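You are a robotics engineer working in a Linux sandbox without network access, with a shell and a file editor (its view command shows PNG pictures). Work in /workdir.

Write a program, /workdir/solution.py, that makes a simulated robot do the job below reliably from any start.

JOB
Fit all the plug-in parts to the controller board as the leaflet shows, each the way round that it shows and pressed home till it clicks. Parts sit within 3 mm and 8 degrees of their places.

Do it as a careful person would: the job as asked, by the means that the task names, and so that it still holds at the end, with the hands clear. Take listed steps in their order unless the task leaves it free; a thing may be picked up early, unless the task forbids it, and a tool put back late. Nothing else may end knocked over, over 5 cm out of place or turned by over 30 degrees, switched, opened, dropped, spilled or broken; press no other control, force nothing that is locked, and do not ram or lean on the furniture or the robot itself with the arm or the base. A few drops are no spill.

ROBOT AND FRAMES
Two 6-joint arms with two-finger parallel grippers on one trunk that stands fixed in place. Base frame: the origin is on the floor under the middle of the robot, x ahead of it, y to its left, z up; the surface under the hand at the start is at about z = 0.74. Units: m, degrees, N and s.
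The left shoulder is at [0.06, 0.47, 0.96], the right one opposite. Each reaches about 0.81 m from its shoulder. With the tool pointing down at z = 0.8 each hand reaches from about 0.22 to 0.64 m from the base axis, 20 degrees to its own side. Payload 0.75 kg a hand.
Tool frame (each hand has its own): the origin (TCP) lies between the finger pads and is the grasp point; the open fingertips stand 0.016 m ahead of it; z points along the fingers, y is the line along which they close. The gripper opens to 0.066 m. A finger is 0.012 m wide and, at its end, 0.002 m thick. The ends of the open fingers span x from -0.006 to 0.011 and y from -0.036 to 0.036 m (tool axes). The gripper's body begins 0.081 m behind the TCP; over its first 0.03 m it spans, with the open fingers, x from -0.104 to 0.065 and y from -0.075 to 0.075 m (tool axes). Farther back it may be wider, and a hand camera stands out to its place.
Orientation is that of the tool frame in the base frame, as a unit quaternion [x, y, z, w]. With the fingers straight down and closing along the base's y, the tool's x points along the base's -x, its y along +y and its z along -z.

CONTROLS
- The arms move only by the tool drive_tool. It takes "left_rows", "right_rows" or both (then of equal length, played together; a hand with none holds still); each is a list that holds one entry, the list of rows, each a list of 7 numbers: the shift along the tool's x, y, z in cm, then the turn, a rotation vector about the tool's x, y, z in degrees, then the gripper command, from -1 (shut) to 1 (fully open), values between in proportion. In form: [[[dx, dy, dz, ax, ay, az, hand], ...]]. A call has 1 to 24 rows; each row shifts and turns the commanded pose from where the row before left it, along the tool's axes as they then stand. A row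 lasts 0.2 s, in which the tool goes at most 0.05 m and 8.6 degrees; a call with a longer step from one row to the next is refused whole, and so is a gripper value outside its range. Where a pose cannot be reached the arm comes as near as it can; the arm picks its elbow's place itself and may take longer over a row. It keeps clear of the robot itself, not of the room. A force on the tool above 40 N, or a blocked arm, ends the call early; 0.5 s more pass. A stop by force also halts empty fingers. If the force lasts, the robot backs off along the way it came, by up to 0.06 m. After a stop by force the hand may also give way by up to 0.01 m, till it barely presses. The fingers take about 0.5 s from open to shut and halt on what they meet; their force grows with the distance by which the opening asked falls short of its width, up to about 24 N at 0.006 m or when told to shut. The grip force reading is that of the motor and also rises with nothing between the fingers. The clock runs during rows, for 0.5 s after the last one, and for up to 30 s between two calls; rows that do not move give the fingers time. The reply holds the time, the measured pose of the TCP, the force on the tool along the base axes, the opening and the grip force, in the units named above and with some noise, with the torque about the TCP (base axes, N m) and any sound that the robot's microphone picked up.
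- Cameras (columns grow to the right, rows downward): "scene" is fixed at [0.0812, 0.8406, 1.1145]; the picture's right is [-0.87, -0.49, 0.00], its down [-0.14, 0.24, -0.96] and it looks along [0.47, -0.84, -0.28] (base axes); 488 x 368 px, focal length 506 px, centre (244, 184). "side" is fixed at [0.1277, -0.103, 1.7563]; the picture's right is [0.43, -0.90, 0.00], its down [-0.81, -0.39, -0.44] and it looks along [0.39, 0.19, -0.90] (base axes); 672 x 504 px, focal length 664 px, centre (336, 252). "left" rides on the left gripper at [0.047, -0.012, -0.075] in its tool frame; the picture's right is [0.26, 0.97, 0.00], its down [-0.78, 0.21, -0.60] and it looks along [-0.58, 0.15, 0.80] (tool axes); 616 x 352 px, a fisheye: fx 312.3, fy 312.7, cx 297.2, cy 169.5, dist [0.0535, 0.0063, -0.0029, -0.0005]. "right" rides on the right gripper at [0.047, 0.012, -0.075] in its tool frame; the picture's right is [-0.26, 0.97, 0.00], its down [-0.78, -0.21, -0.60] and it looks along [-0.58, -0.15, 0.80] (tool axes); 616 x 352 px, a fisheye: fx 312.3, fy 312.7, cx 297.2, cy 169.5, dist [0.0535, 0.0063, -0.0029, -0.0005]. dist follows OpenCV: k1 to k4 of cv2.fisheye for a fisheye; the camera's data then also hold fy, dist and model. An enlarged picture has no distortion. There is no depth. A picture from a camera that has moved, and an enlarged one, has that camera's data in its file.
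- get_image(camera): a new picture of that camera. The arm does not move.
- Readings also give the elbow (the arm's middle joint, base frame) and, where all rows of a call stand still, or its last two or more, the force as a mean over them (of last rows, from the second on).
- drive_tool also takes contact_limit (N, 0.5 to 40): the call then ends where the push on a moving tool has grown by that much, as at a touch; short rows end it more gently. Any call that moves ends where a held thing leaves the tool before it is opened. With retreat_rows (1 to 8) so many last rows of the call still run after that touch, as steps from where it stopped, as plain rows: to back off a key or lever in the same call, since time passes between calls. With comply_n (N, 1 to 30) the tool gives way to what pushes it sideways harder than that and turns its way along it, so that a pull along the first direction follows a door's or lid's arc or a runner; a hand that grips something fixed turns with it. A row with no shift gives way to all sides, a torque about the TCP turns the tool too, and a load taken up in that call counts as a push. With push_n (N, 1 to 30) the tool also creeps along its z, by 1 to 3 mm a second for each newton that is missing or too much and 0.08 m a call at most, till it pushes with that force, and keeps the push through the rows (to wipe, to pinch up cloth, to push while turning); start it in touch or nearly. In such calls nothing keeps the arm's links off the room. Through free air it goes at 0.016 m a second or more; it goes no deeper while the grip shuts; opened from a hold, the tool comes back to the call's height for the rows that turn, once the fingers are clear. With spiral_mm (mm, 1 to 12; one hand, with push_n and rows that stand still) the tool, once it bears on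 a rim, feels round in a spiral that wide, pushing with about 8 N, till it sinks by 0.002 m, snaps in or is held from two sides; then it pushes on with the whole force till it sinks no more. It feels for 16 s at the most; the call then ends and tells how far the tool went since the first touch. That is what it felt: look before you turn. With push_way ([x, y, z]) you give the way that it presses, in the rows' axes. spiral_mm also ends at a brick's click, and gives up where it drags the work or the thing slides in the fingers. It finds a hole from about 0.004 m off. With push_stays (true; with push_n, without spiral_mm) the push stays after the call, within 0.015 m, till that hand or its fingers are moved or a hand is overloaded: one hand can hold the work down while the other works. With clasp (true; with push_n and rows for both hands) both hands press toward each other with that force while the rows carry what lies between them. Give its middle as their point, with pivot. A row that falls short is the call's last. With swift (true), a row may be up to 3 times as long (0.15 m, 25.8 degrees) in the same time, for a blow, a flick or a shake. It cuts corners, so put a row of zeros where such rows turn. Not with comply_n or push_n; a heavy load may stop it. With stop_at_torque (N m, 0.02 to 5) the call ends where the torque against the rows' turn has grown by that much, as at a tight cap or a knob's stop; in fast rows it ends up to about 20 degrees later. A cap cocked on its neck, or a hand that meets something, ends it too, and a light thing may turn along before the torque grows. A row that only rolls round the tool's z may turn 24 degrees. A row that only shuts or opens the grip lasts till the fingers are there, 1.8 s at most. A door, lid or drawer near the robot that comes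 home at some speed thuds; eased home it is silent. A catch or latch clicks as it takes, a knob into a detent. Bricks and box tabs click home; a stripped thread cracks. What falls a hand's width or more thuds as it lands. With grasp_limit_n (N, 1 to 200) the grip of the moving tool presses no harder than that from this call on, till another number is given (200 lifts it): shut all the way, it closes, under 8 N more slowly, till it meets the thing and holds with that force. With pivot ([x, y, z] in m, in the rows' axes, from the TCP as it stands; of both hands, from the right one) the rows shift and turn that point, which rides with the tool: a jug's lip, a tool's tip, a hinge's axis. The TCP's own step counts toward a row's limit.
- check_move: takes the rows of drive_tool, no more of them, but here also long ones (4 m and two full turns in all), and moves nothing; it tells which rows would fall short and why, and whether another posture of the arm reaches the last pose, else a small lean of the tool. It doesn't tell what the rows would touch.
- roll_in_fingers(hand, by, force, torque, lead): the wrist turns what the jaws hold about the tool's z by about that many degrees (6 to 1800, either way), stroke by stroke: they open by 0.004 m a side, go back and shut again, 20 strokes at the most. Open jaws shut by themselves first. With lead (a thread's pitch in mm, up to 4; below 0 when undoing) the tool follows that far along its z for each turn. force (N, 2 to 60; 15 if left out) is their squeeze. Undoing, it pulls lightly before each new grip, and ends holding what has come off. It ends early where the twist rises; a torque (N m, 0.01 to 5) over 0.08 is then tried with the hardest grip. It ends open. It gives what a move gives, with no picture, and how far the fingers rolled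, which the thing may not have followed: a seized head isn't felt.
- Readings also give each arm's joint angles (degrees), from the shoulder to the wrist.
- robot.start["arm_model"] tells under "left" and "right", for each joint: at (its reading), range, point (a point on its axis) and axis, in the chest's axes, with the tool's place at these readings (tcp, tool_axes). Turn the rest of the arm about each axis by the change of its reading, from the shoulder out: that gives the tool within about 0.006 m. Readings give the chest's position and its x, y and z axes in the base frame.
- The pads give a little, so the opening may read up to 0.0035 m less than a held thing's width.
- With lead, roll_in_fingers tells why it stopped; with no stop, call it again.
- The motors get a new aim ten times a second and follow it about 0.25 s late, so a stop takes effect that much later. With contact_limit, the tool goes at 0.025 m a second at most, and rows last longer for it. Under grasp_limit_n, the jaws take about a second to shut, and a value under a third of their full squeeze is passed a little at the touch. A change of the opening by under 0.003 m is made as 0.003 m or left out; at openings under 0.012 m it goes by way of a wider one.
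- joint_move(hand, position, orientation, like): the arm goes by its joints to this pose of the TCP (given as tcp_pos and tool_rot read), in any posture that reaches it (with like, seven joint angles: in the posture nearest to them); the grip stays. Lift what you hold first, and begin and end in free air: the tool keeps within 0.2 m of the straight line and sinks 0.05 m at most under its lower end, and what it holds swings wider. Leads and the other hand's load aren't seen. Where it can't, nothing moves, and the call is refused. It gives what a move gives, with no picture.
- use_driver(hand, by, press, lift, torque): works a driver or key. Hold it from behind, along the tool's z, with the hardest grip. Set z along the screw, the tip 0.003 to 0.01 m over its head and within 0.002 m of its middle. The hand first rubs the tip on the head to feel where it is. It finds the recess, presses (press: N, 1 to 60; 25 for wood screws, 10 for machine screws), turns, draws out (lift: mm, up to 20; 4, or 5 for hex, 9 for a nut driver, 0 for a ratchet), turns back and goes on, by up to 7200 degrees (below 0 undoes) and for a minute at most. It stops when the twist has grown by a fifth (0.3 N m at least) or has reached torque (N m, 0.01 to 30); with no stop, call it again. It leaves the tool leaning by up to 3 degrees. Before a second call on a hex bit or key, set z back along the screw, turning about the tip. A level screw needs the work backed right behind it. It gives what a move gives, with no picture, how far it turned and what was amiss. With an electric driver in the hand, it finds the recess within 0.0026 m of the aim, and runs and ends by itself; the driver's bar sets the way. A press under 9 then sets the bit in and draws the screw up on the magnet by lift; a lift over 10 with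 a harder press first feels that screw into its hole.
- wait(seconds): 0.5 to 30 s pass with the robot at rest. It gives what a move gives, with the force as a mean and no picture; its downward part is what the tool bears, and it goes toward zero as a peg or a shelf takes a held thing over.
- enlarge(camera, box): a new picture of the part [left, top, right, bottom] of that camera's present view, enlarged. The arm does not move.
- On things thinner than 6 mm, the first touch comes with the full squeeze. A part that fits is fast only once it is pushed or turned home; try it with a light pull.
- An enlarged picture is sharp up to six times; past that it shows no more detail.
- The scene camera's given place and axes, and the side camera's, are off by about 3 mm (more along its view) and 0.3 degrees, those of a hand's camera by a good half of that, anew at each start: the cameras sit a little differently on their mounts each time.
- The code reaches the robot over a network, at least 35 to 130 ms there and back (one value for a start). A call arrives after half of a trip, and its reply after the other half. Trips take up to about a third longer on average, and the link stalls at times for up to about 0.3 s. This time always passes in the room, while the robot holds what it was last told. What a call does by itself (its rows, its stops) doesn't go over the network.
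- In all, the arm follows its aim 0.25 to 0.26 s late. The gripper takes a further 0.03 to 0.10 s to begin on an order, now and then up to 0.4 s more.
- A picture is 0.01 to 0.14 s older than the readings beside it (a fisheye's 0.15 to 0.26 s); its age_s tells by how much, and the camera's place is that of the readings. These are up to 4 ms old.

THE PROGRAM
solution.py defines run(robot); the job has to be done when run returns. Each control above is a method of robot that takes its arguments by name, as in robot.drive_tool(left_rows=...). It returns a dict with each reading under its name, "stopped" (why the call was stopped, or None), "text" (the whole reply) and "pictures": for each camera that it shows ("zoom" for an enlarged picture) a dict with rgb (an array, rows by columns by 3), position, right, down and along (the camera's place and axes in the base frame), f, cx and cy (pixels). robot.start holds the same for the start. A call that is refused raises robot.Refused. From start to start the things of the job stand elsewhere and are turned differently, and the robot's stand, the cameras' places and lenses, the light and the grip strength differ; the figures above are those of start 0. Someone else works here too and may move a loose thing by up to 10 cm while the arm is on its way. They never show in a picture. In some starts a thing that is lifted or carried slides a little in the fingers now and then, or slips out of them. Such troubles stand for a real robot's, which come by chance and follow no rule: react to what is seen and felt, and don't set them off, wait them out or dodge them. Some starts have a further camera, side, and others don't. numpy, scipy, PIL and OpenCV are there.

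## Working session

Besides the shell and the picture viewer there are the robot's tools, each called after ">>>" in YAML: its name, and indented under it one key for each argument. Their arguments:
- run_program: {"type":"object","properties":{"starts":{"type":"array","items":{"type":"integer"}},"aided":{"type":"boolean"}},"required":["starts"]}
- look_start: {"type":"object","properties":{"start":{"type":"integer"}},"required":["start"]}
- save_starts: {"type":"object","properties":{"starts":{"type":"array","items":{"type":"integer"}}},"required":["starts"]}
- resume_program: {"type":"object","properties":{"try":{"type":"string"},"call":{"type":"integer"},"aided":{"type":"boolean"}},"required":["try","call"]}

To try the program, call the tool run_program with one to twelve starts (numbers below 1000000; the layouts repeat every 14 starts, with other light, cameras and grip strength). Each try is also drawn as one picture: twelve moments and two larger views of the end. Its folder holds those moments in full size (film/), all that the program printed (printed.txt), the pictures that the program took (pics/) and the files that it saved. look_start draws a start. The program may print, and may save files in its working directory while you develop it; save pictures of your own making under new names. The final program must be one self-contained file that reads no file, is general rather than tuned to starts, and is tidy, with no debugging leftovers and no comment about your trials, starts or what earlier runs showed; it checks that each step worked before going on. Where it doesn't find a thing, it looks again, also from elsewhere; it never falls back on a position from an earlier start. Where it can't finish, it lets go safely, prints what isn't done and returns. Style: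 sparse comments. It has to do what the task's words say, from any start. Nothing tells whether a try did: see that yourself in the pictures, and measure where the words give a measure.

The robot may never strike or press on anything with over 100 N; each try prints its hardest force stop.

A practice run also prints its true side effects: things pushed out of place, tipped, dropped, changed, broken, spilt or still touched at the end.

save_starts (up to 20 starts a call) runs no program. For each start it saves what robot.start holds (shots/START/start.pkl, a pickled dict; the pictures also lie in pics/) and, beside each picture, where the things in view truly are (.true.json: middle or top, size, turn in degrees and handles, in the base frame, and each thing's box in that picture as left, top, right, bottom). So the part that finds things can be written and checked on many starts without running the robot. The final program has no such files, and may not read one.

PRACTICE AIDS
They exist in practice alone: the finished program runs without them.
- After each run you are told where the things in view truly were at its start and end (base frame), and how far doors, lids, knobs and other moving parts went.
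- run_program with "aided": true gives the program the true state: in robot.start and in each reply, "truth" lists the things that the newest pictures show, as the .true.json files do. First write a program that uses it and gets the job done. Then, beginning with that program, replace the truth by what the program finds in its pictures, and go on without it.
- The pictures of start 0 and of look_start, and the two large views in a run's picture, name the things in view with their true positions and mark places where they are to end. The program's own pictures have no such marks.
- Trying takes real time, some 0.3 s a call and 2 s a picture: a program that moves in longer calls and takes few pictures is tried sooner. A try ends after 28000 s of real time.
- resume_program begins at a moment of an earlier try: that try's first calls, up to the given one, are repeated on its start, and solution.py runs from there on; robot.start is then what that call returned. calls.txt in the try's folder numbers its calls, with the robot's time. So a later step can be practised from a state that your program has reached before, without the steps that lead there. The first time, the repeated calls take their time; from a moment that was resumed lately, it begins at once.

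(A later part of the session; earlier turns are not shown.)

View /workdir/tmp/side0.png

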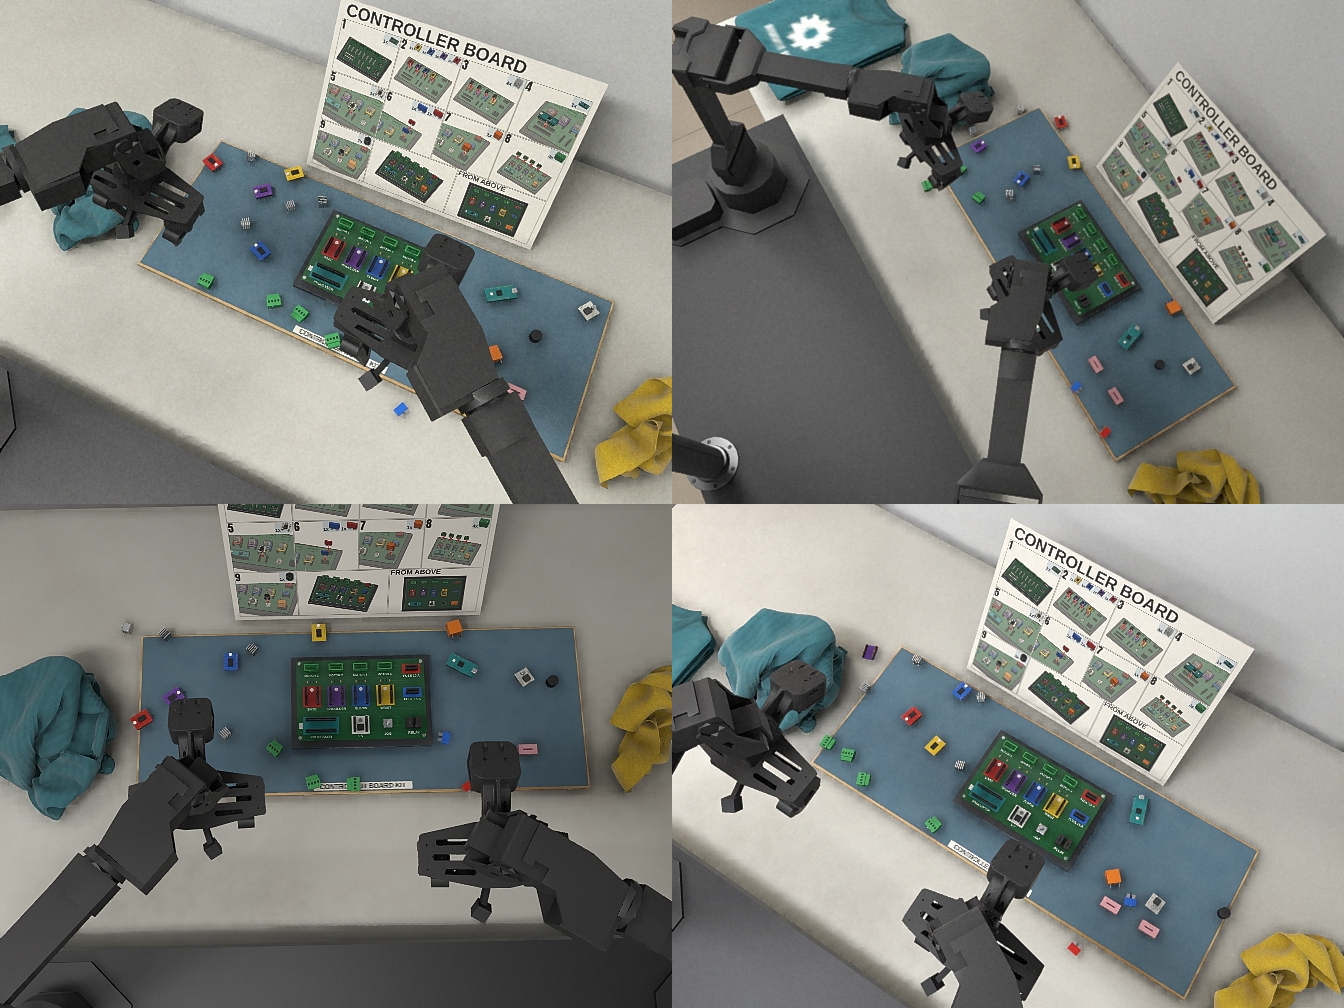

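View /workdir/tmp/side4.png

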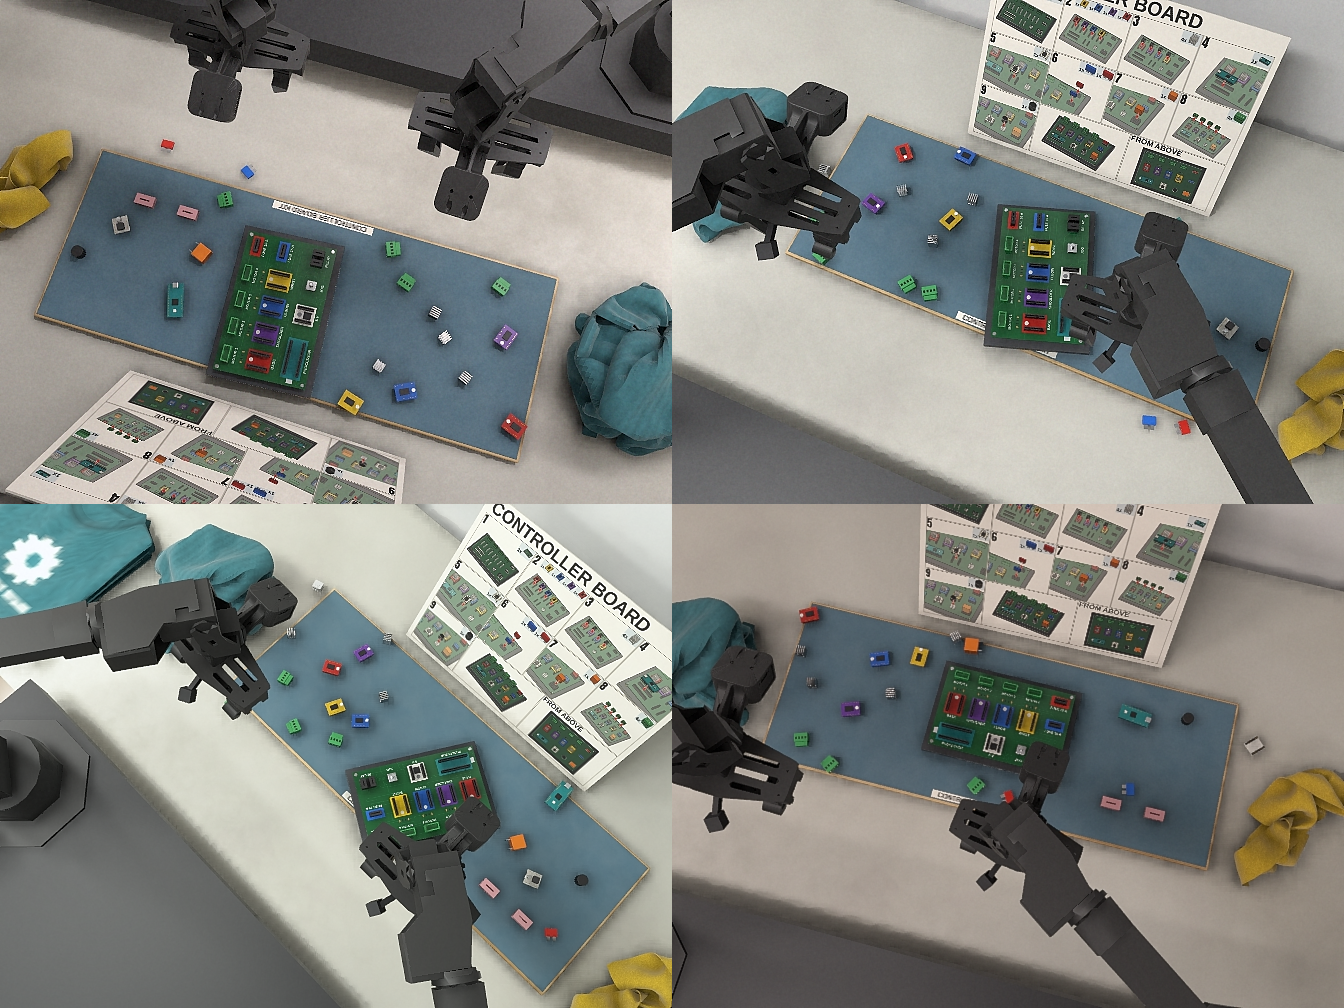

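View /workdir/tmp/side8.png

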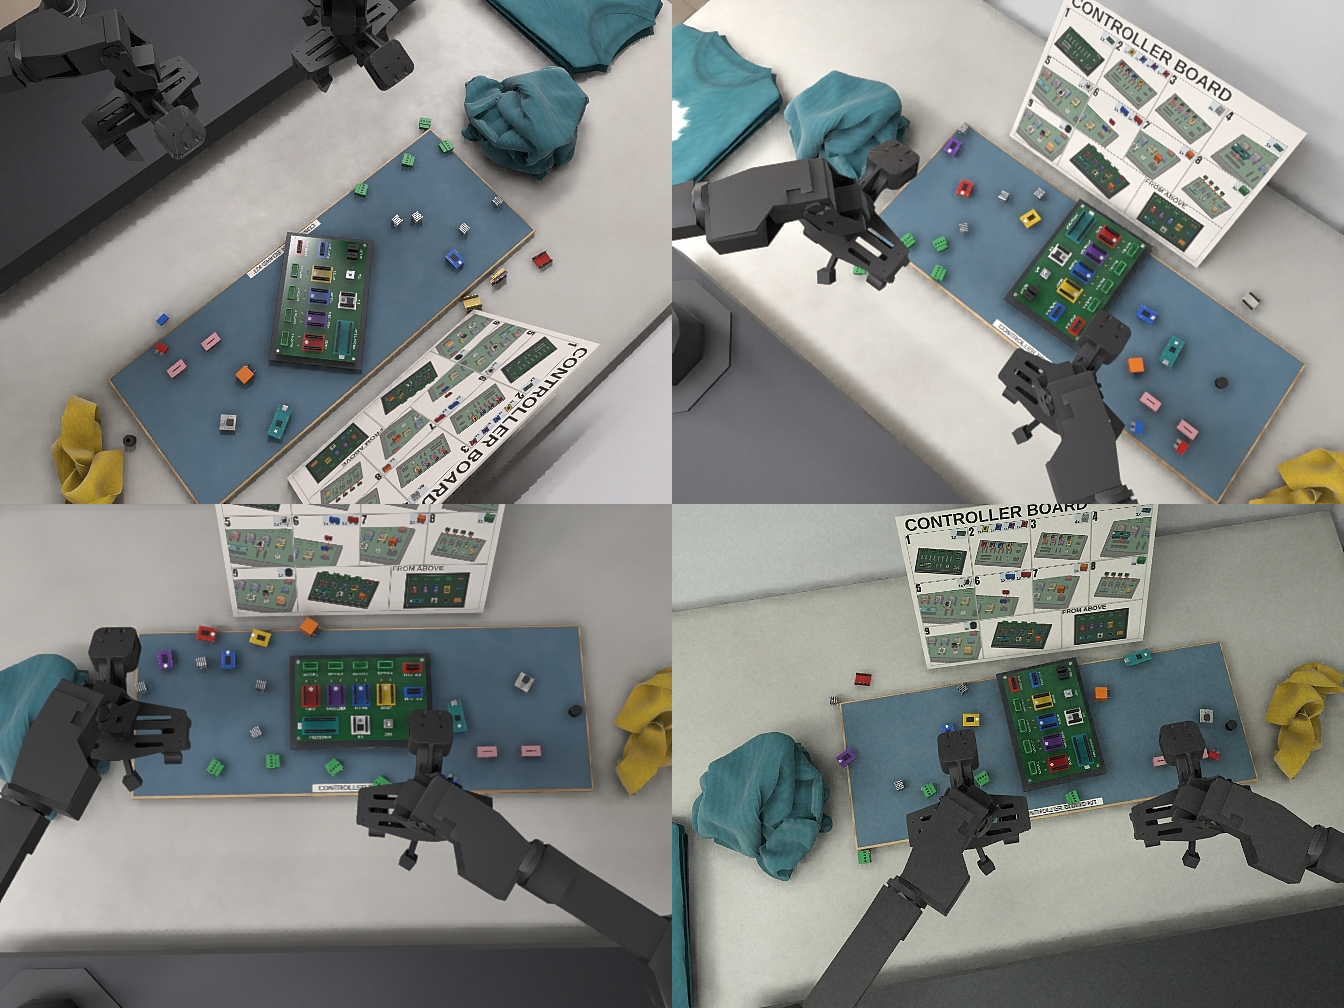

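View /workdir/tmp/side12.png

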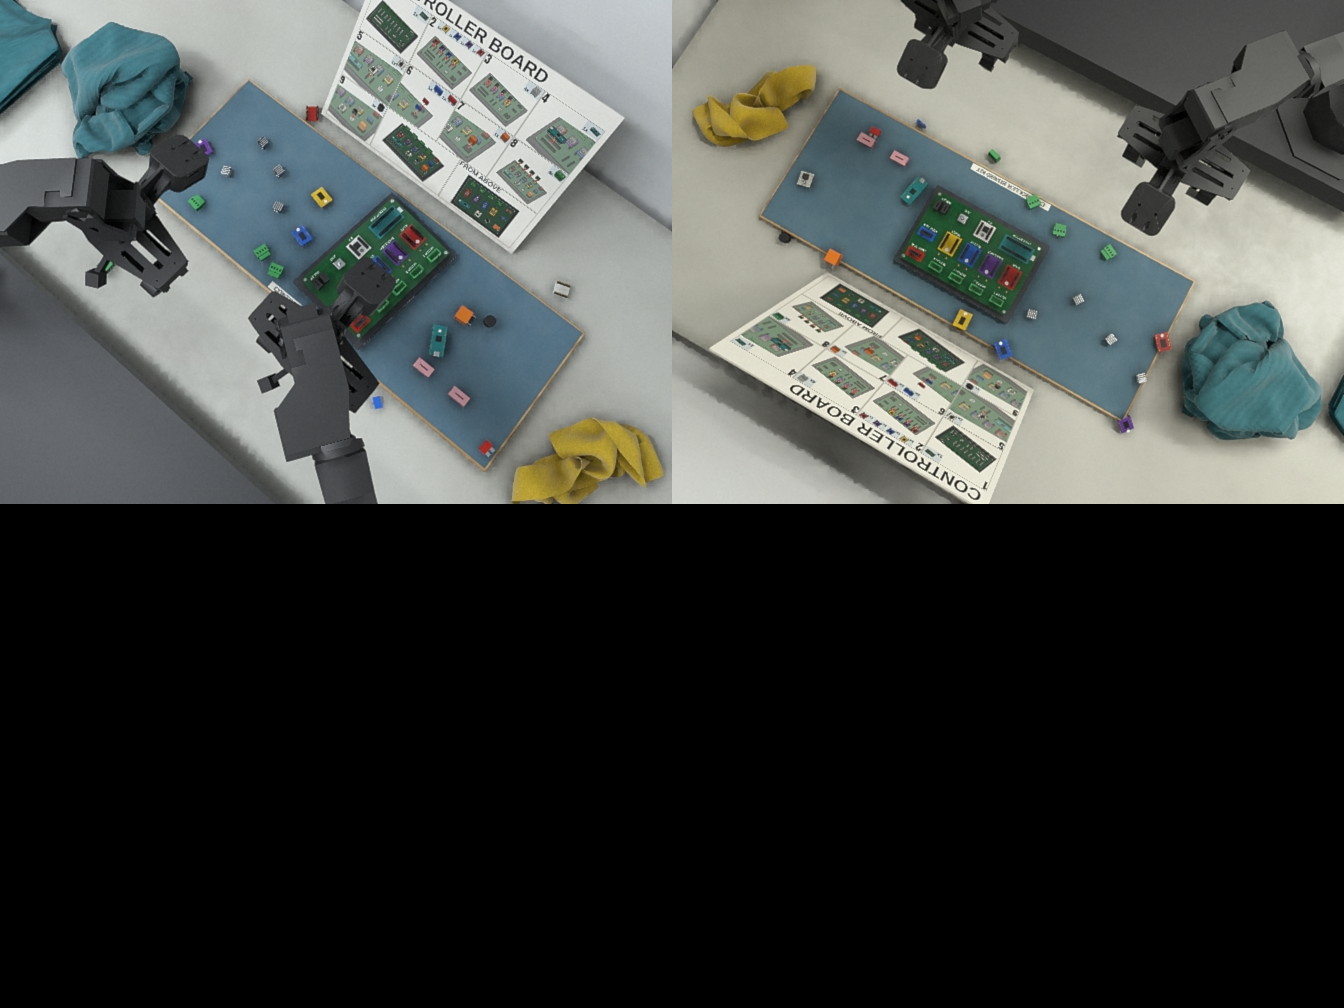

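```bash
cd /workdir; python3 -c "
import json
for i in range(8,14):
    t=json.load(open(f'shots/{i}/pics/000_side.true.json'))
    print(i)
    for x in t['things']: print('   ',x['name'],x['centre'],x['yaw'],x['tilt'])
"
cat > solution.py <<'E'
def run(robot):
    for box in ([310,0,610,250],[330,15,430,90],[390,30,490,105],[450,45,550,120],[510,60,610,135],[310,70,410,145],[370,85,470,160],[430,100,530,175],[490,120,590,195],[305,115,405,190],[365,140,465,215],[440,165,540,240],[290,200,440,312]):
        r = robot.enlarge(camera='side', box=box)
        print(r['text'][-300:], {k:(v['rgb'].shape, v['f']) for k,v in r['pictures'].items()})
E
```

```text
8
    controller board [0.537, 0.021, 0.772] 133.0 0
    red driver module [0.732, 0.37, 0.747] -10.0 177
    heat sink [0.602, 0.295, 0.76] -85.0 0
    green terminal plug [0.435, 0.315, 0.758] -56.0 90
    purple driver module [0.705, 0.283, 0.751] -5.0 83
    heat sink [0.603, 0.379, 0.76] -92.0 0
    green terminal plug [0.393, 0.399, 0.746] -141.0 90
    blue driver module [0.632, 0.245, 0.759] -90.0 0
    heat sink [0.531, 0.247, 0.76] -5.0 0
    green terminal plug [0.423, 0.208, 0.758] 124.0 90
    yellow driver module [0.707, 0.218, 0.747] -26.0 168
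    heat sink [0.513, 0.215, 0.76] 1.0 0
    green terminal plug [0.459, 0.389, 0.758] 169.0 90
    teal processor module [0.649, -0.162, 0.759] -61.0 0
    white regulator module [0.596, -0.227, 0.761] 136.0 0
    orange relay [0.554, -0.157, 0.76] 6.0 90
9
    controller board [0.576, 0.049, 0.772] -178.0 0
    red driver module [0.575, 0.305, 0.759] 111.0 0
    heat sink [0.666, 0.384, 0.76] 178.0 0
    green terminal plug [0.466, 0.27, 0.758] 155.0 90
    purple driver module [0.626, 0.376, 0.759] 102.0 0
    heat sink [0.514, 0.256, 0.76] -130.0 0
    green terminal plug [0.348, 0.356, 0.746] -147.0 90
    blue driver module [0.586, -0.084, 0.759] -174.0 0
    heat sink [0.649, 0.192, 0.76] -1.0 0
    green terminal plug [0.425, 0.238, 0.758] -165.0 90
    yellow driver module [0.602, 0.176, 0.759] 73.0 0
    heat sink [0.606, 0.239, 0.76] -170.0 0
    green terminal plug [0.435, 0.319, 0.758] 171.0 90
    teal processor module [0.559, -0.151, 0.759] 6.0 0
    white regulator module [0.721, -0.211, 0.749] 171.0 176
    orange relay [0.502, -0.12, 0.76] 133.0 90
10
    controller board [0.559, 0.03, 0.772] -90.0 0
    red driver module [0.677, 0.281, 0.759] 168.0 0
    heat sink [0.627, 0.288, 0.76] -77.0 0
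    green terminal plug [0.452, 0.076, 0.758] -51.0 90
    purple driver module [0.633, 0.348, 0.759] 100.0 0
    heat sink [0.587, 0.385, 0.76] -73.0 0
    green terminal plug [0.462, 0.172, 0.758] -177.0 90
    blue driver module [0.632, 0.245, 0.759] -90.0 0
    heat sink [0.586, 0.191, 0.76] 78.0 0
    green terminal plug [0.423, 0.001, 0.758] -126.0 90
    yellow driver module [0.668, 0.193, 0.759] -18.0 0
    heat sink [0.509, 0.199, 0.76] -61.0 0
    green terminal plug [0.453, 0.263, 0.758] 148.0 90
    teal processor module [0.531, -0.124, 0.759] -170.0 0
    white regulator module [0.585, -0.236, 0.761] 59.0 0
    orange relay [0.684, 0.109, 0.76] 145.0 90
11
    controller board [0.577, 0.017, 0.772] 3.0 0
    red driver module [0.727, 0.351, 0.747] -16.0 177
    heat sink [0.693, 0.409, 0.748] -93.0 0
    green terminal plug [0.491, 0.256, 0.758] -160.0 90
    purple driver module [0.575, 0.396, 0.759] 28.0 0
    heat sink [0.507, 0.306, 0.76] -167.0 0
    green terminal plug [0.393, 0.387, 0.746] 0.0 90
    blue driver module [0.59, 0.205, 0.759] -87.0 0
    heat sink [0.515, 0.21, 0.76] 54.0 0
    green terminal plug [0.495, 0.157, 0.758] 111.0 90
    yellow driver module [0.607, 0.16, 0.759] 171.0 0
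    heat sink [0.669, 0.166, 0.76] -151.0 0
    green terminal plug [0.432, 0.004, 0.758] 11.0 90
    teal processor module [0.675, -0.169, 0.759] -81.0 0
    white regulator module [0.54, -0.27, 0.761] -104.0 0
    orange relay [0.615, -0.09, 0.76] 169.0 90
12
    controller board [0.55, -0.009, 0.772] 173.0 0
    red driver module [0.708, 0.264, 0.747] -51.0 177
    heat sink [0.52, 0.299, 0.76] 27.0 0
    green terminal plug [0.446, 0.301, 0.758] -97.0 90
    purple driver module [0.527, 0.361, 0.759] -22.0 0
    heat sink [0.602, 0.286, 0.76] 84.0 0
    green terminal plug [0.265, 0.347, 0.746] 0.0 90
    blue driver module [0.515, 0.122, 0.759] -16.0 0
    heat sink [0.579, 0.229, 0.76] -101.0 0
    green terminal plug [0.441, 0.116, 0.758] 106.0 90
    yellow driver module [0.589, 0.141, 0.759] 167.0 0
    heat sink [0.528, 0.186, 0.76] 105.0 0
    green terminal plug [0.45, 0.154, 0.758] 164.0 90
    teal processor module [0.52, -0.162, 0.759] 28.0 0
    white regulator module [0.722, -0.269, 0.749] -160.0 176
    orange relay [0.58, -0.172, 0.76] -177.0 90
13
    controller board [0.559, 0.03, 0.772] -90.0 0
    red driver module [0.533, 0.394, 0.759] 131.0 0
    heat sink [0.573, 0.313, 0.76] -24.0 0
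    green terminal plug [0.447, 0.145, 0.758] 106.0 90
    purple driver module [0.686, 0.402, 0.754] -38.0 37
    heat sink [0.605, 0.389, 0.76] -137.0 0
    green terminal plug [0.424, 0.079, 0.758] 144.0 90
    blue driver module [0.678, 0.16, 0.759] 140.0 0
    heat sink [0.54, 0.232, 0.76] 145.0 0
    green terminal plug [0.382, -0.024, 0.75] -107.0 180
    yellow driver module [0.668, 0.074, 0.759] 94.0 0
    heat sink [0.601, 0.174, 0.76] -75.0 0
    green terminal plug [0.44, 0.239, 0.758] -117.0 90
    teal processor module [0.51, -0.116, 0.759] -10.0 0
    white regulator module [0.588, -0.296, 0.761] -77.0 0
    orange relay [0.688, -0.179, 0.76] -88.0 90
```

>>> run_program:
  starts: [0]
  aided: true

```text
start 0: the program ran to its end; ended at 2 s after 13 calls; force stops 0; side effects: none; picture: runs/002_start0/film.png
truly, at the start (base frame, m): controller board middle [0.559, 0.03, 0.772], turned -90.0 degrees; red driver module middle [0.631, 0.382, 0.759], turned 159.0 degrees; heat sink middle [0.547, 0.268, 0.76], turned 129.0 degrees; green terminal plug middle [0.445, 0.16, 0.758], turned -56.0 degrees; purple driver module middle [0.617, 0.273, 0.759], turned 42.0 degrees; heat sink middle [0.673, 0.327, 0.76], turned 122.0 degrees; green terminal plug middle [0.424, 0.044, 0.758], turned 131.0 degrees; blue driver module middle [0.513, 0.221, 0.759], turned -23.0 degrees; heat sink middle [0.611, 0.216, 0.76], turned 135.0 degrees; green terminal plug middle [0.442, 0.112, 0.758], turned 76.0 degrees; yellow driver module middle [0.673, 0.24, 0.759], turned 44.0 degrees; heat sink middle [0.643, 0.169, 0.76], turned -150.0 degrees; green terminal plug middle [0.428, 0.276, 0.758], turned -90.0 degrees; teal processor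 module middle [0.614, -0.166, 0.759], turned 124.0 degrees; white regulator module middle [0.646, -0.303, 0.761], turned -125.0 degrees; orange relay middle [0.509, -0.191, 0.76], turned 132.0 degrees
truly, at the end (base frame, m): controller board middle [0.559, 0.03, 0.772], turned -90.0 degrees; red driver module middle [0.631, 0.382, 0.759], turned 159.0 degrees; heat sink middle [0.547, 0.268, 0.76], turned 129.0 degrees; green terminal plug middle [0.445, 0.16, 0.758], turned -56.0 degrees; purple driver module middle [0.617, 0.273, 0.759], turned 42.0 degrees; heat sink middle [0.673, 0.327, 0.76], turned 122.0 degrees; green terminal plug middle [0.424, 0.044, 0.758], turned 131.0 degrees; blue driver module middle [0.513, 0.221, 0.759], turned -23.0 degrees; heat sink middle [0.611, 0.216, 0.76], turned 135.0 degrees; green terminal plug middle [0.442, 0.112, 0.758], turned 76.0 degrees; yellow driver module middle [0.673, 0.24, 0.759], turned 44.0 degrees; heat sink middle [0.643, 0.169, 0.76], turned -150.0 degrees; green terminal plug middle [0.428, 0.276, 0.758], turned -90.0 degrees; teal processor module middle [0.614, -0.166, 0.759], turned 124.0 degrees; white regulator module middle [0.646, -0.303, 0.761], turned -125.0 degrees; orange relay middle [0.509, -0.191, 0.76], turned 132.0 degrees
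2.02 times; it has an f, cx and cy of its own {'zoom': ((504, 672, 3), 1339.2)}
6.72 times; it has an f, cx and cy of its own {'zoom': ((504, 672, 3), 4464.0)}
6.72 times; it has an f, cx and cy of its own {'zoom': ((504, 672, 3), 4464.0)}
6.72 times; it has an f, cx and cy of its own {'zoom': ((504, 672, 3), 4464.0)}
6.72 times; it has an f, cx and cy of its own {'zoom': ((504, 672, 3), 4464.0)}
6.72 times; it has an f, cx and cy of its own {'zoom': ((504, 672, 3), 4464.0)}
6.72 times; it has an f, cx and cy of its own {'zoom': ((504, 672, 3), 4464.0)}
6.72 times; it has an f, cx and cy of its own {'zoom': ((504, 672, 3), 4464.0)}
6.72 times; it has an f, cx and cy of its own {'zoom': ((504, 672, 3), 4464.0)}
6.72 times; it has an f, cx and cy of its own {'zoom': ((504, 672, 3), 4464.0)}
6.72 times; it has an f, cx and cy of its own {'zoom': ((504, 672, 3), 4464.0)}
6.72 times; it has an f, cx and cy of its own {'zoom': ((504, 672, 3), 4464.0)}
4.48 times; it has an f, cx and cy of its own {'zoom': ((504, 672, 3), 2976.0)}
```

```bash
cd /workdir; ls -R runs/002_start0 | head -60; cat runs/002_start0/calls.txt; cat runs/002_start0/pics/001_zoom.json; python3 -c "
from PIL import Image
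import glob
fs=sorted(glob.glob('runs/002_start0/pics/*zoom.png'))
print(fs)
for k in range(1,13,4):
    W=Image.new('RGB',(672*2,504*2))
    for i in range(k,min(k+4,13)):
        W.paste(Image.open(fs[i]),((i-k)%2*672,(i-k)//2*504))
    W.save(f'tmp/leaf{k}.png')
"
```

```text
runs/002_start0:
calls.txt
film
film.png
pics
printed.txt
solution.py

runs/002_start0/film:
00_0s.png
01_0s.png
02_0s.png
03_0s.png
04_0s.png
05_0s.png
06_2s.png
07_2s.png
08_2s.png
09_2s.png
10_2s.png
11_2s.png

runs/002_start0/pics:
000_left.json
000_left.png
000_right.json
000_right.png
000_scene.json
000_scene.png
000_side.json
000_side.png
001_zoom.json
001_zoom.png
002_zoom.json
002_zoom.png
003_zoom.json
003_zoom.png
004_zoom.json
004_zoom.png
005_zoom.json
005_zoom.png
006_zoom.json
006_zoom.png
007_zoom.json
007_zoom.png
008_zoom.json
008_zoom.png
009_zoom.json
009_zoom.png
010_zoom.json
010_zoom.png
011_zoom.json
011_zoom.png
012_zoom.json
012_zoom.png
013_zoom.json
013_zoom.png
1 0.1 s enlarge
2 0.2 s enlarge
3 0.4 s enlarge
4 0.5 s enlarge
5 0.7 s enlarge
6 0.8 s enlarge
7 0.9 s enlarge
8 1.1 s enlarge
9 1.2 s enlarge
10 1.4 s enlarge
11 1.5 s enlarge
12 1.7 s enlarge
13 1.8 s enlarge
{"position": [0.1277, -0.103, 1.7563], "right": [0.4335, -0.9011, 0.0], "down": [-0.8102, -0.3898, -0.4377], "along": [0.3944, 0.1898, -0.8991], "f": 1339.2, "cx": 86.0, "cy": 508.0, "age_s": 0.123}['runs/002_start0/pics/001_zoom.png', 'runs/002_start0/pics/002_zoom.png', 'runs/002_start0/pics/003_zoom.png', 'runs/002_start0/pics/004_zoom.png', 'runs/002_start0/pics/005_zoom.png', 'runs/002_start0/pics/006_zoom.png', 'runs/002_start0/pics/007_zoom.png', 'runs/002_start0/pics/008_zoom.png', 'runs/002_start0/pics/009_zoom.png', 'runs/002_start0/pics/010_zoom.png', 'runs/002_start0/pics/011_zoom.png', 'runs/002_start0/pics/012_zoom.png',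 'runs/002_start0/pics/013_zoom.png']
```

View /workdir/tmp/leaf1.png

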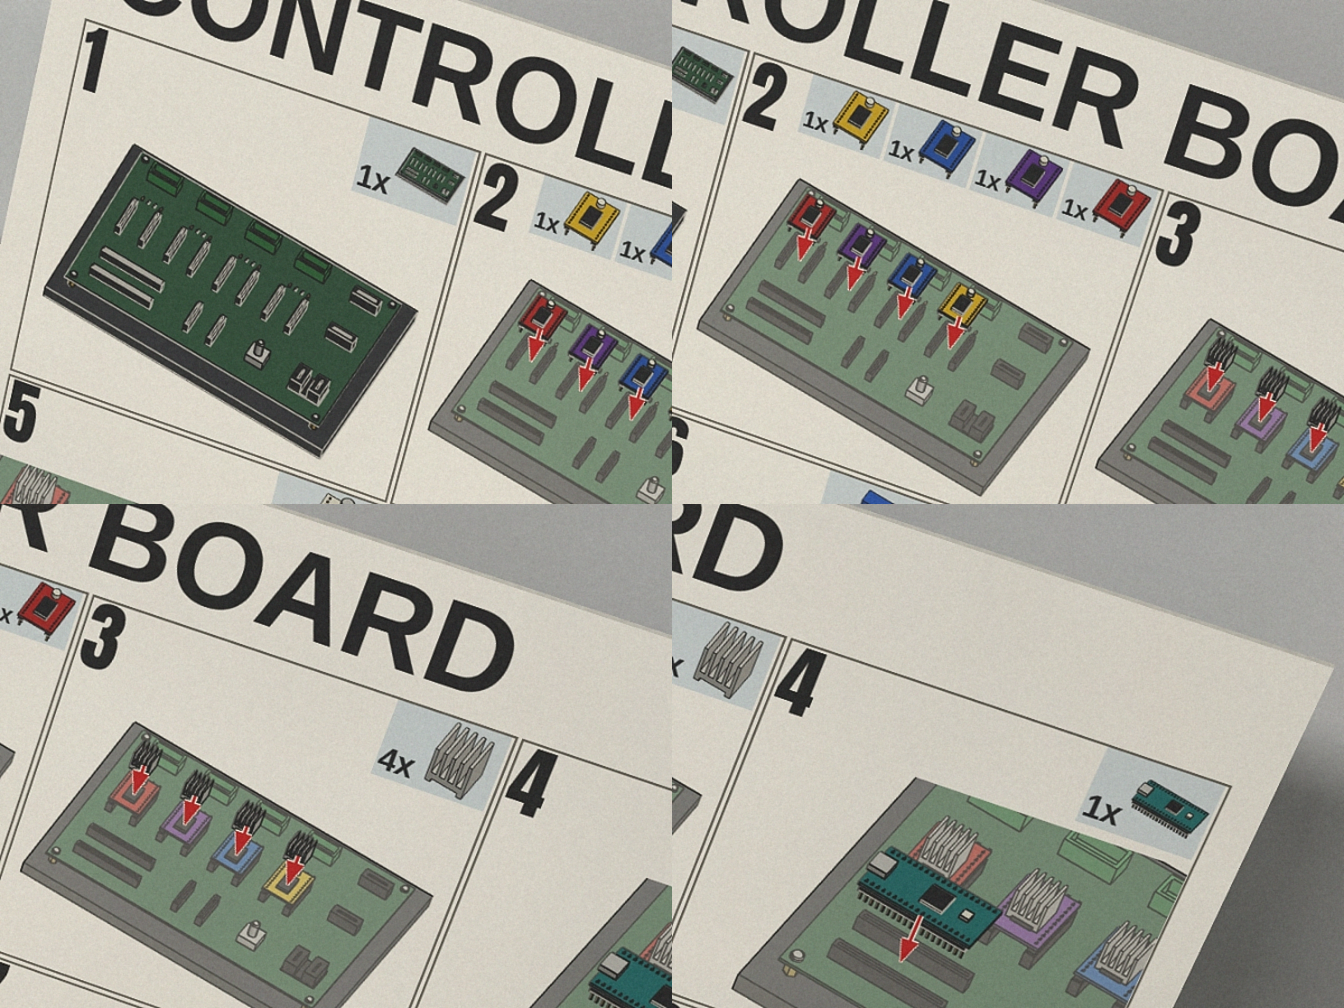

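View /workdir/tmp/leaf5.png

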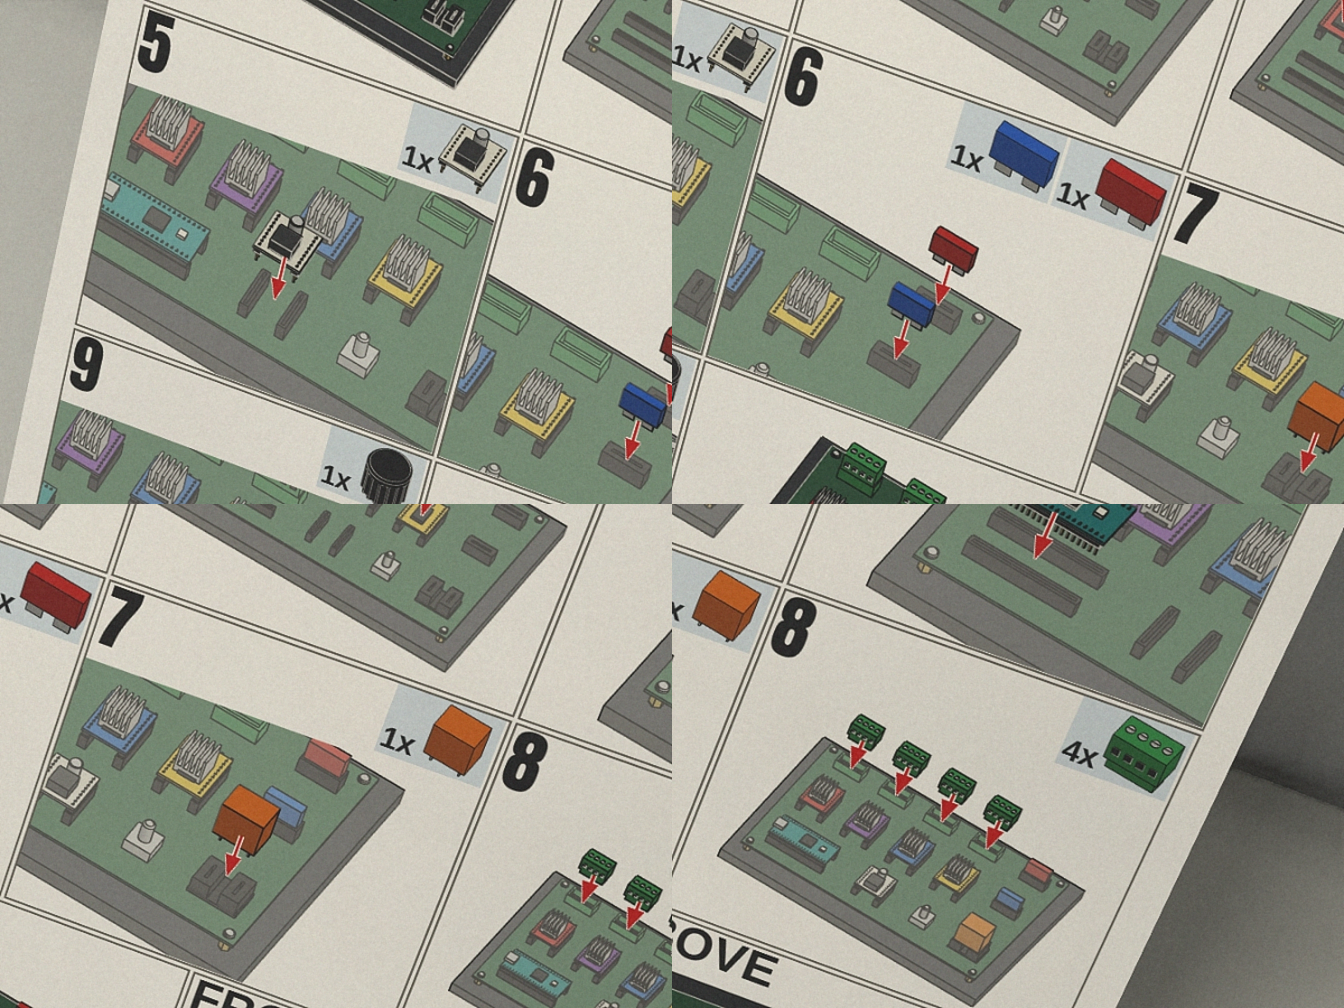

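View /workdir/tmp/leaf9.png

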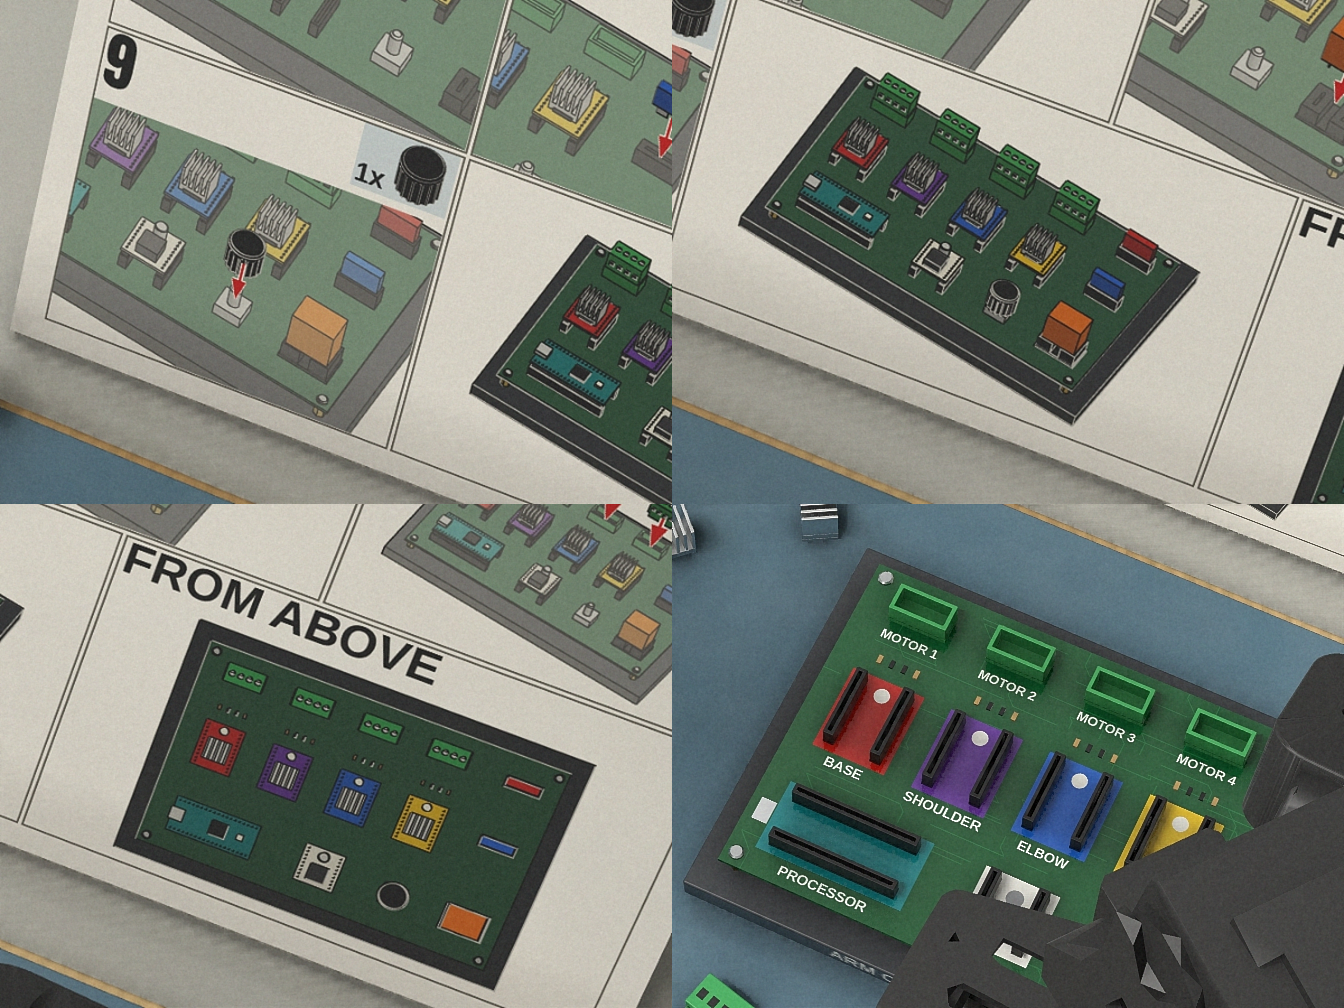

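```bash
cd /workdir; cat > solution.py <<'E'
def run(robot):
    for box in ([290,140,390,230],[340,150,440,240],[290,90,390,170],[350,105,450,180],[430,110,570,215],[420,215,560,320],[100,110,280,245],[255,250,375,340]):
        r = robot.enlarge(camera='side', box=box)
    print(robot.start['truth'])
    print(r.keys(), r['text'])
    print([a for a in dir(robot) if not a.startswith('_')])
E
```

```text
(no output)
```

>>> run_program:
  starts: [2]
  aided: true

```text
start 2: the program ran to its end; ended at 1 s after 8 calls; force stops 0; side effects: none; picture: runs/003_start2/film.png
truly, at the start (base frame, m): controller board middle [0.559, 0.03, 0.772], turned -90.0 degrees; red driver module middle [0.536, 0.391, 0.759], turned 33.0 degrees; heat sink middle [0.701, 0.425, 0.748], turned 73.0 degrees; green terminal plug middle [0.484, 0.172, 0.758], turned -130.0 degrees; purple driver module middle [0.573, 0.339, 0.759], turned -144.0 degrees; heat sink middle [0.683, 0.356, 0.76], turned 47.0 degrees; green terminal plug middle [0.421, 0.046, 0.758], turned -1.0 degrees; blue driver module middle [0.632, 0.245, 0.759], turned -90.0 degrees; heat sink middle [0.509, 0.253, 0.76], turned -48.0 degrees; green terminal plug middle [0.422, 0.371, 0.758], turned 154.0 degrees; yellow driver module middle [0.68, 0.097, 0.759], turned -88.0 degrees; heat sink middle [0.653, 0.209, 0.76], turned -132.0 degrees; green terminal plug middle [0.426, 0.111, 0.758], turned -74.0 degrees; teal processor module middle [0.617, -0.141, 0.759], turned 60.0 degrees; white regulator module middle [0.594, -0.243, 0.761], turned -59.0 degrees; orange relay middle [0.68, -0.132, 0.76], turned 105.0 degrees
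truly, at the end (base frame, m): controller board middle [0.559, 0.03, 0.772], turned -90.0 degrees; red driver module middle [0.536, 0.391, 0.759], turned 33.0 degrees; heat sink middle [0.701, 0.425, 0.748], turned 73.0 degrees; green terminal plug middle [0.484, 0.172, 0.758], turned -130.0 degrees; purple driver module middle [0.573, 0.339, 0.759], turned -144.0 degrees; heat sink middle [0.683, 0.356, 0.76], turned 47.0 degrees; green terminal plug middle [0.421, 0.046, 0.758], turned -1.0 degrees; blue driver module middle [0.632, 0.245, 0.759], turned -90.0 degrees; heat sink middle [0.509, 0.253, 0.76], turned -48.0 degrees; green terminal plug middle [0.422, 0.371, 0.758], turned 154.0 degrees; yellow driver module middle [0.68, 0.097, 0.759], turned -88.0 degrees; heat sink middle [0.653, 0.209, 0.76], turned -132.0 degrees; green terminal plug middle [0.426, 0.111, 0.758], turned -74.0 degrees; teal processor module middle [0.617, -0.141, 0.759], turned 60.0 degrees; white regulator module middle [0.594, -0.243, 0.761], turned -59.0 degrees; orange relay middle [0.68, -0.132, 0.76], turned 105.0 degrees
.03, 0.772], 'size': [0.23, 0.155, 0.041], 'yaw': -90.0, 'tilt': 0, 'foot_top_z': [0.752, 0.793]}, {'name': 'red driver module', 'centre': [0.536, 0.391, 0.759], 'size': [0.023, 0.03, 0.014], 'yaw': 33.0, 'tilt': 0, 'foot_top_z': [0.752, 0.766]}, {'name': 'heat sink', 'centre': [0.701, 0.425, 0.748], 'size': [0.014, 0.014, 0.017], 'yaw': 73.0, 'tilt': 180, 'foot_top_z': [0.74, 0.757]}, {'name': 'green terminal plug', 'centre': [0.484, 0.172, 0.758], 'size': [0.022, 0.012, 0.021], 'yaw': -130.0, 'tilt': 90, 'foot_top_z': [0.752, 0.764]}, {'name': 'purple driver module', 'centre': [0.573, 0.339, 0.759], 'size': [0.023, 0.03, 0.014], 'yaw': -144.0, 'tilt': 0, 'foot_top_z':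 [0.752, 0.766]}, {'name': 'heat sink', 'centre': [0.683, 0.356, 0.76], 'size': [0.014, 0.014, 0.017], 'yaw': 47.0, 'tilt': 0, 'foot_top_z': [0.752, 0.769]}, {'name': 'green terminal plug', 'centre': [0.421, 0.046, 0.758], 'size': [0.022, 0.012, 0.021], 'yaw': -1.0, 'tilt': 90, 'foot_top_z': [0.752, 0.764]}, {'name': 'blue driver module', 'centre': [0.632, 0.245, 0.759], 'size': [0.023, 0.03, 0.014], 'yaw': -90.0, 'tilt': 0, 'foot_top_z': [0.752, 0.766]}, {'name': 'heat sink', 'centre': [0.509, 0.253, 0.76], 'size': [0.014, 0.014, 0.017], 'yaw': -48.0, 'tilt': 0, 'foot_top_z': [0.752, 0.769]}, {'name': 'green terminal plug', 'centre': [0.422, 0.371, 0.758], 'size': [0.022, 0.012, 0.021], 'yaw': 154.0, 'tilt': 90, 'foot_top_z': [0.752, 0.764]}, {'name': 'yellow driver module', 'centre': [0.68, 0.097, 0.759], 'size': [0.023, 0.03, 0.014], 'yaw': -88.0, 'tilt': 0, 'foot_top_z': [0.752, 0.766]}, {'name': 'heat sink', 'centre': [0.653, 0.209, 0.76], 'size': [0.014, 0.014, 0.017], 'yaw': -132.0, 'tilt': 0, 'foot_top_z': [0.752, 0.769]}, {'name': 'green terminal plug', 'centre': [0.426, 0.111, 0.758], 'size': [0.022, 0.012, 0.021], 'yaw': -74.0, 'tilt': 90, 'foot_top_z': [0.752, 0.764]}, {'name': 'teal processor module', 'centre': [0.617, -0.141, 0.759], 'size': [0.051, 0.023, 0.014], 'yaw': 60.0, 'tilt': 0, 'foot_top_z': [0.752, 0.766]}, {'name': 'white regulator module', 'centre': [0.594, -0.243, 0.761], 'size': [0.023, 0.025, 0.019], 'yaw': -59.0, 'tilt': 0, 'foot_top_z': [0.752, 0.77]}, {'name': 'orange relay', 'centre': [0.68, -0.132, 0.76], 'size': [0.022, 0.016, 0.029], 'yaw': 105.0, 'tilt': 90, 'foot_top_z': [0.752, 0.768]}]
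dict_keys(['stopped', 'text', '5.60 times; it has an f, cx and cy of its own', 'truth', 'pictures']) 5.60 times; it has an f, cx and cy of its own
['Refused', 'start']
```

```bash
cd /workdir; cat > mont.py <<'E'
import sys
from PIL import Image
out,cols,scale=sys.argv[1],int(sys.argv[2]),float(sys.argv[3])
ims=[Image.open(f).convert('RGB') for f in sys.argv[4:]]
ims=[i.resize((int(i.width*scale),int(i.height*scale)),Image.LANCZOS) if scale!=1 else i for i in ims]
w=max(i.width for i in ims);h=max(i.height for i in ims)
W=Image.new('RGB',(w*cols,h*((len(ims)+cols-1)//cols)))
for k,i in enumerate(ims): W.paste(i,(k%cols*w,k//cols*h))
W.save(out)
E
d=$(ls -d runs/* | tail -1); echo $d; python3 mont.py tmp/a.png 2 1 $d/pics/00[1-4]_zoom.png;  python3 mont.py tmp/b.png 2 1 $d/pics/00[5-8]_zoom.png
```

```text
runs/003_start2
```

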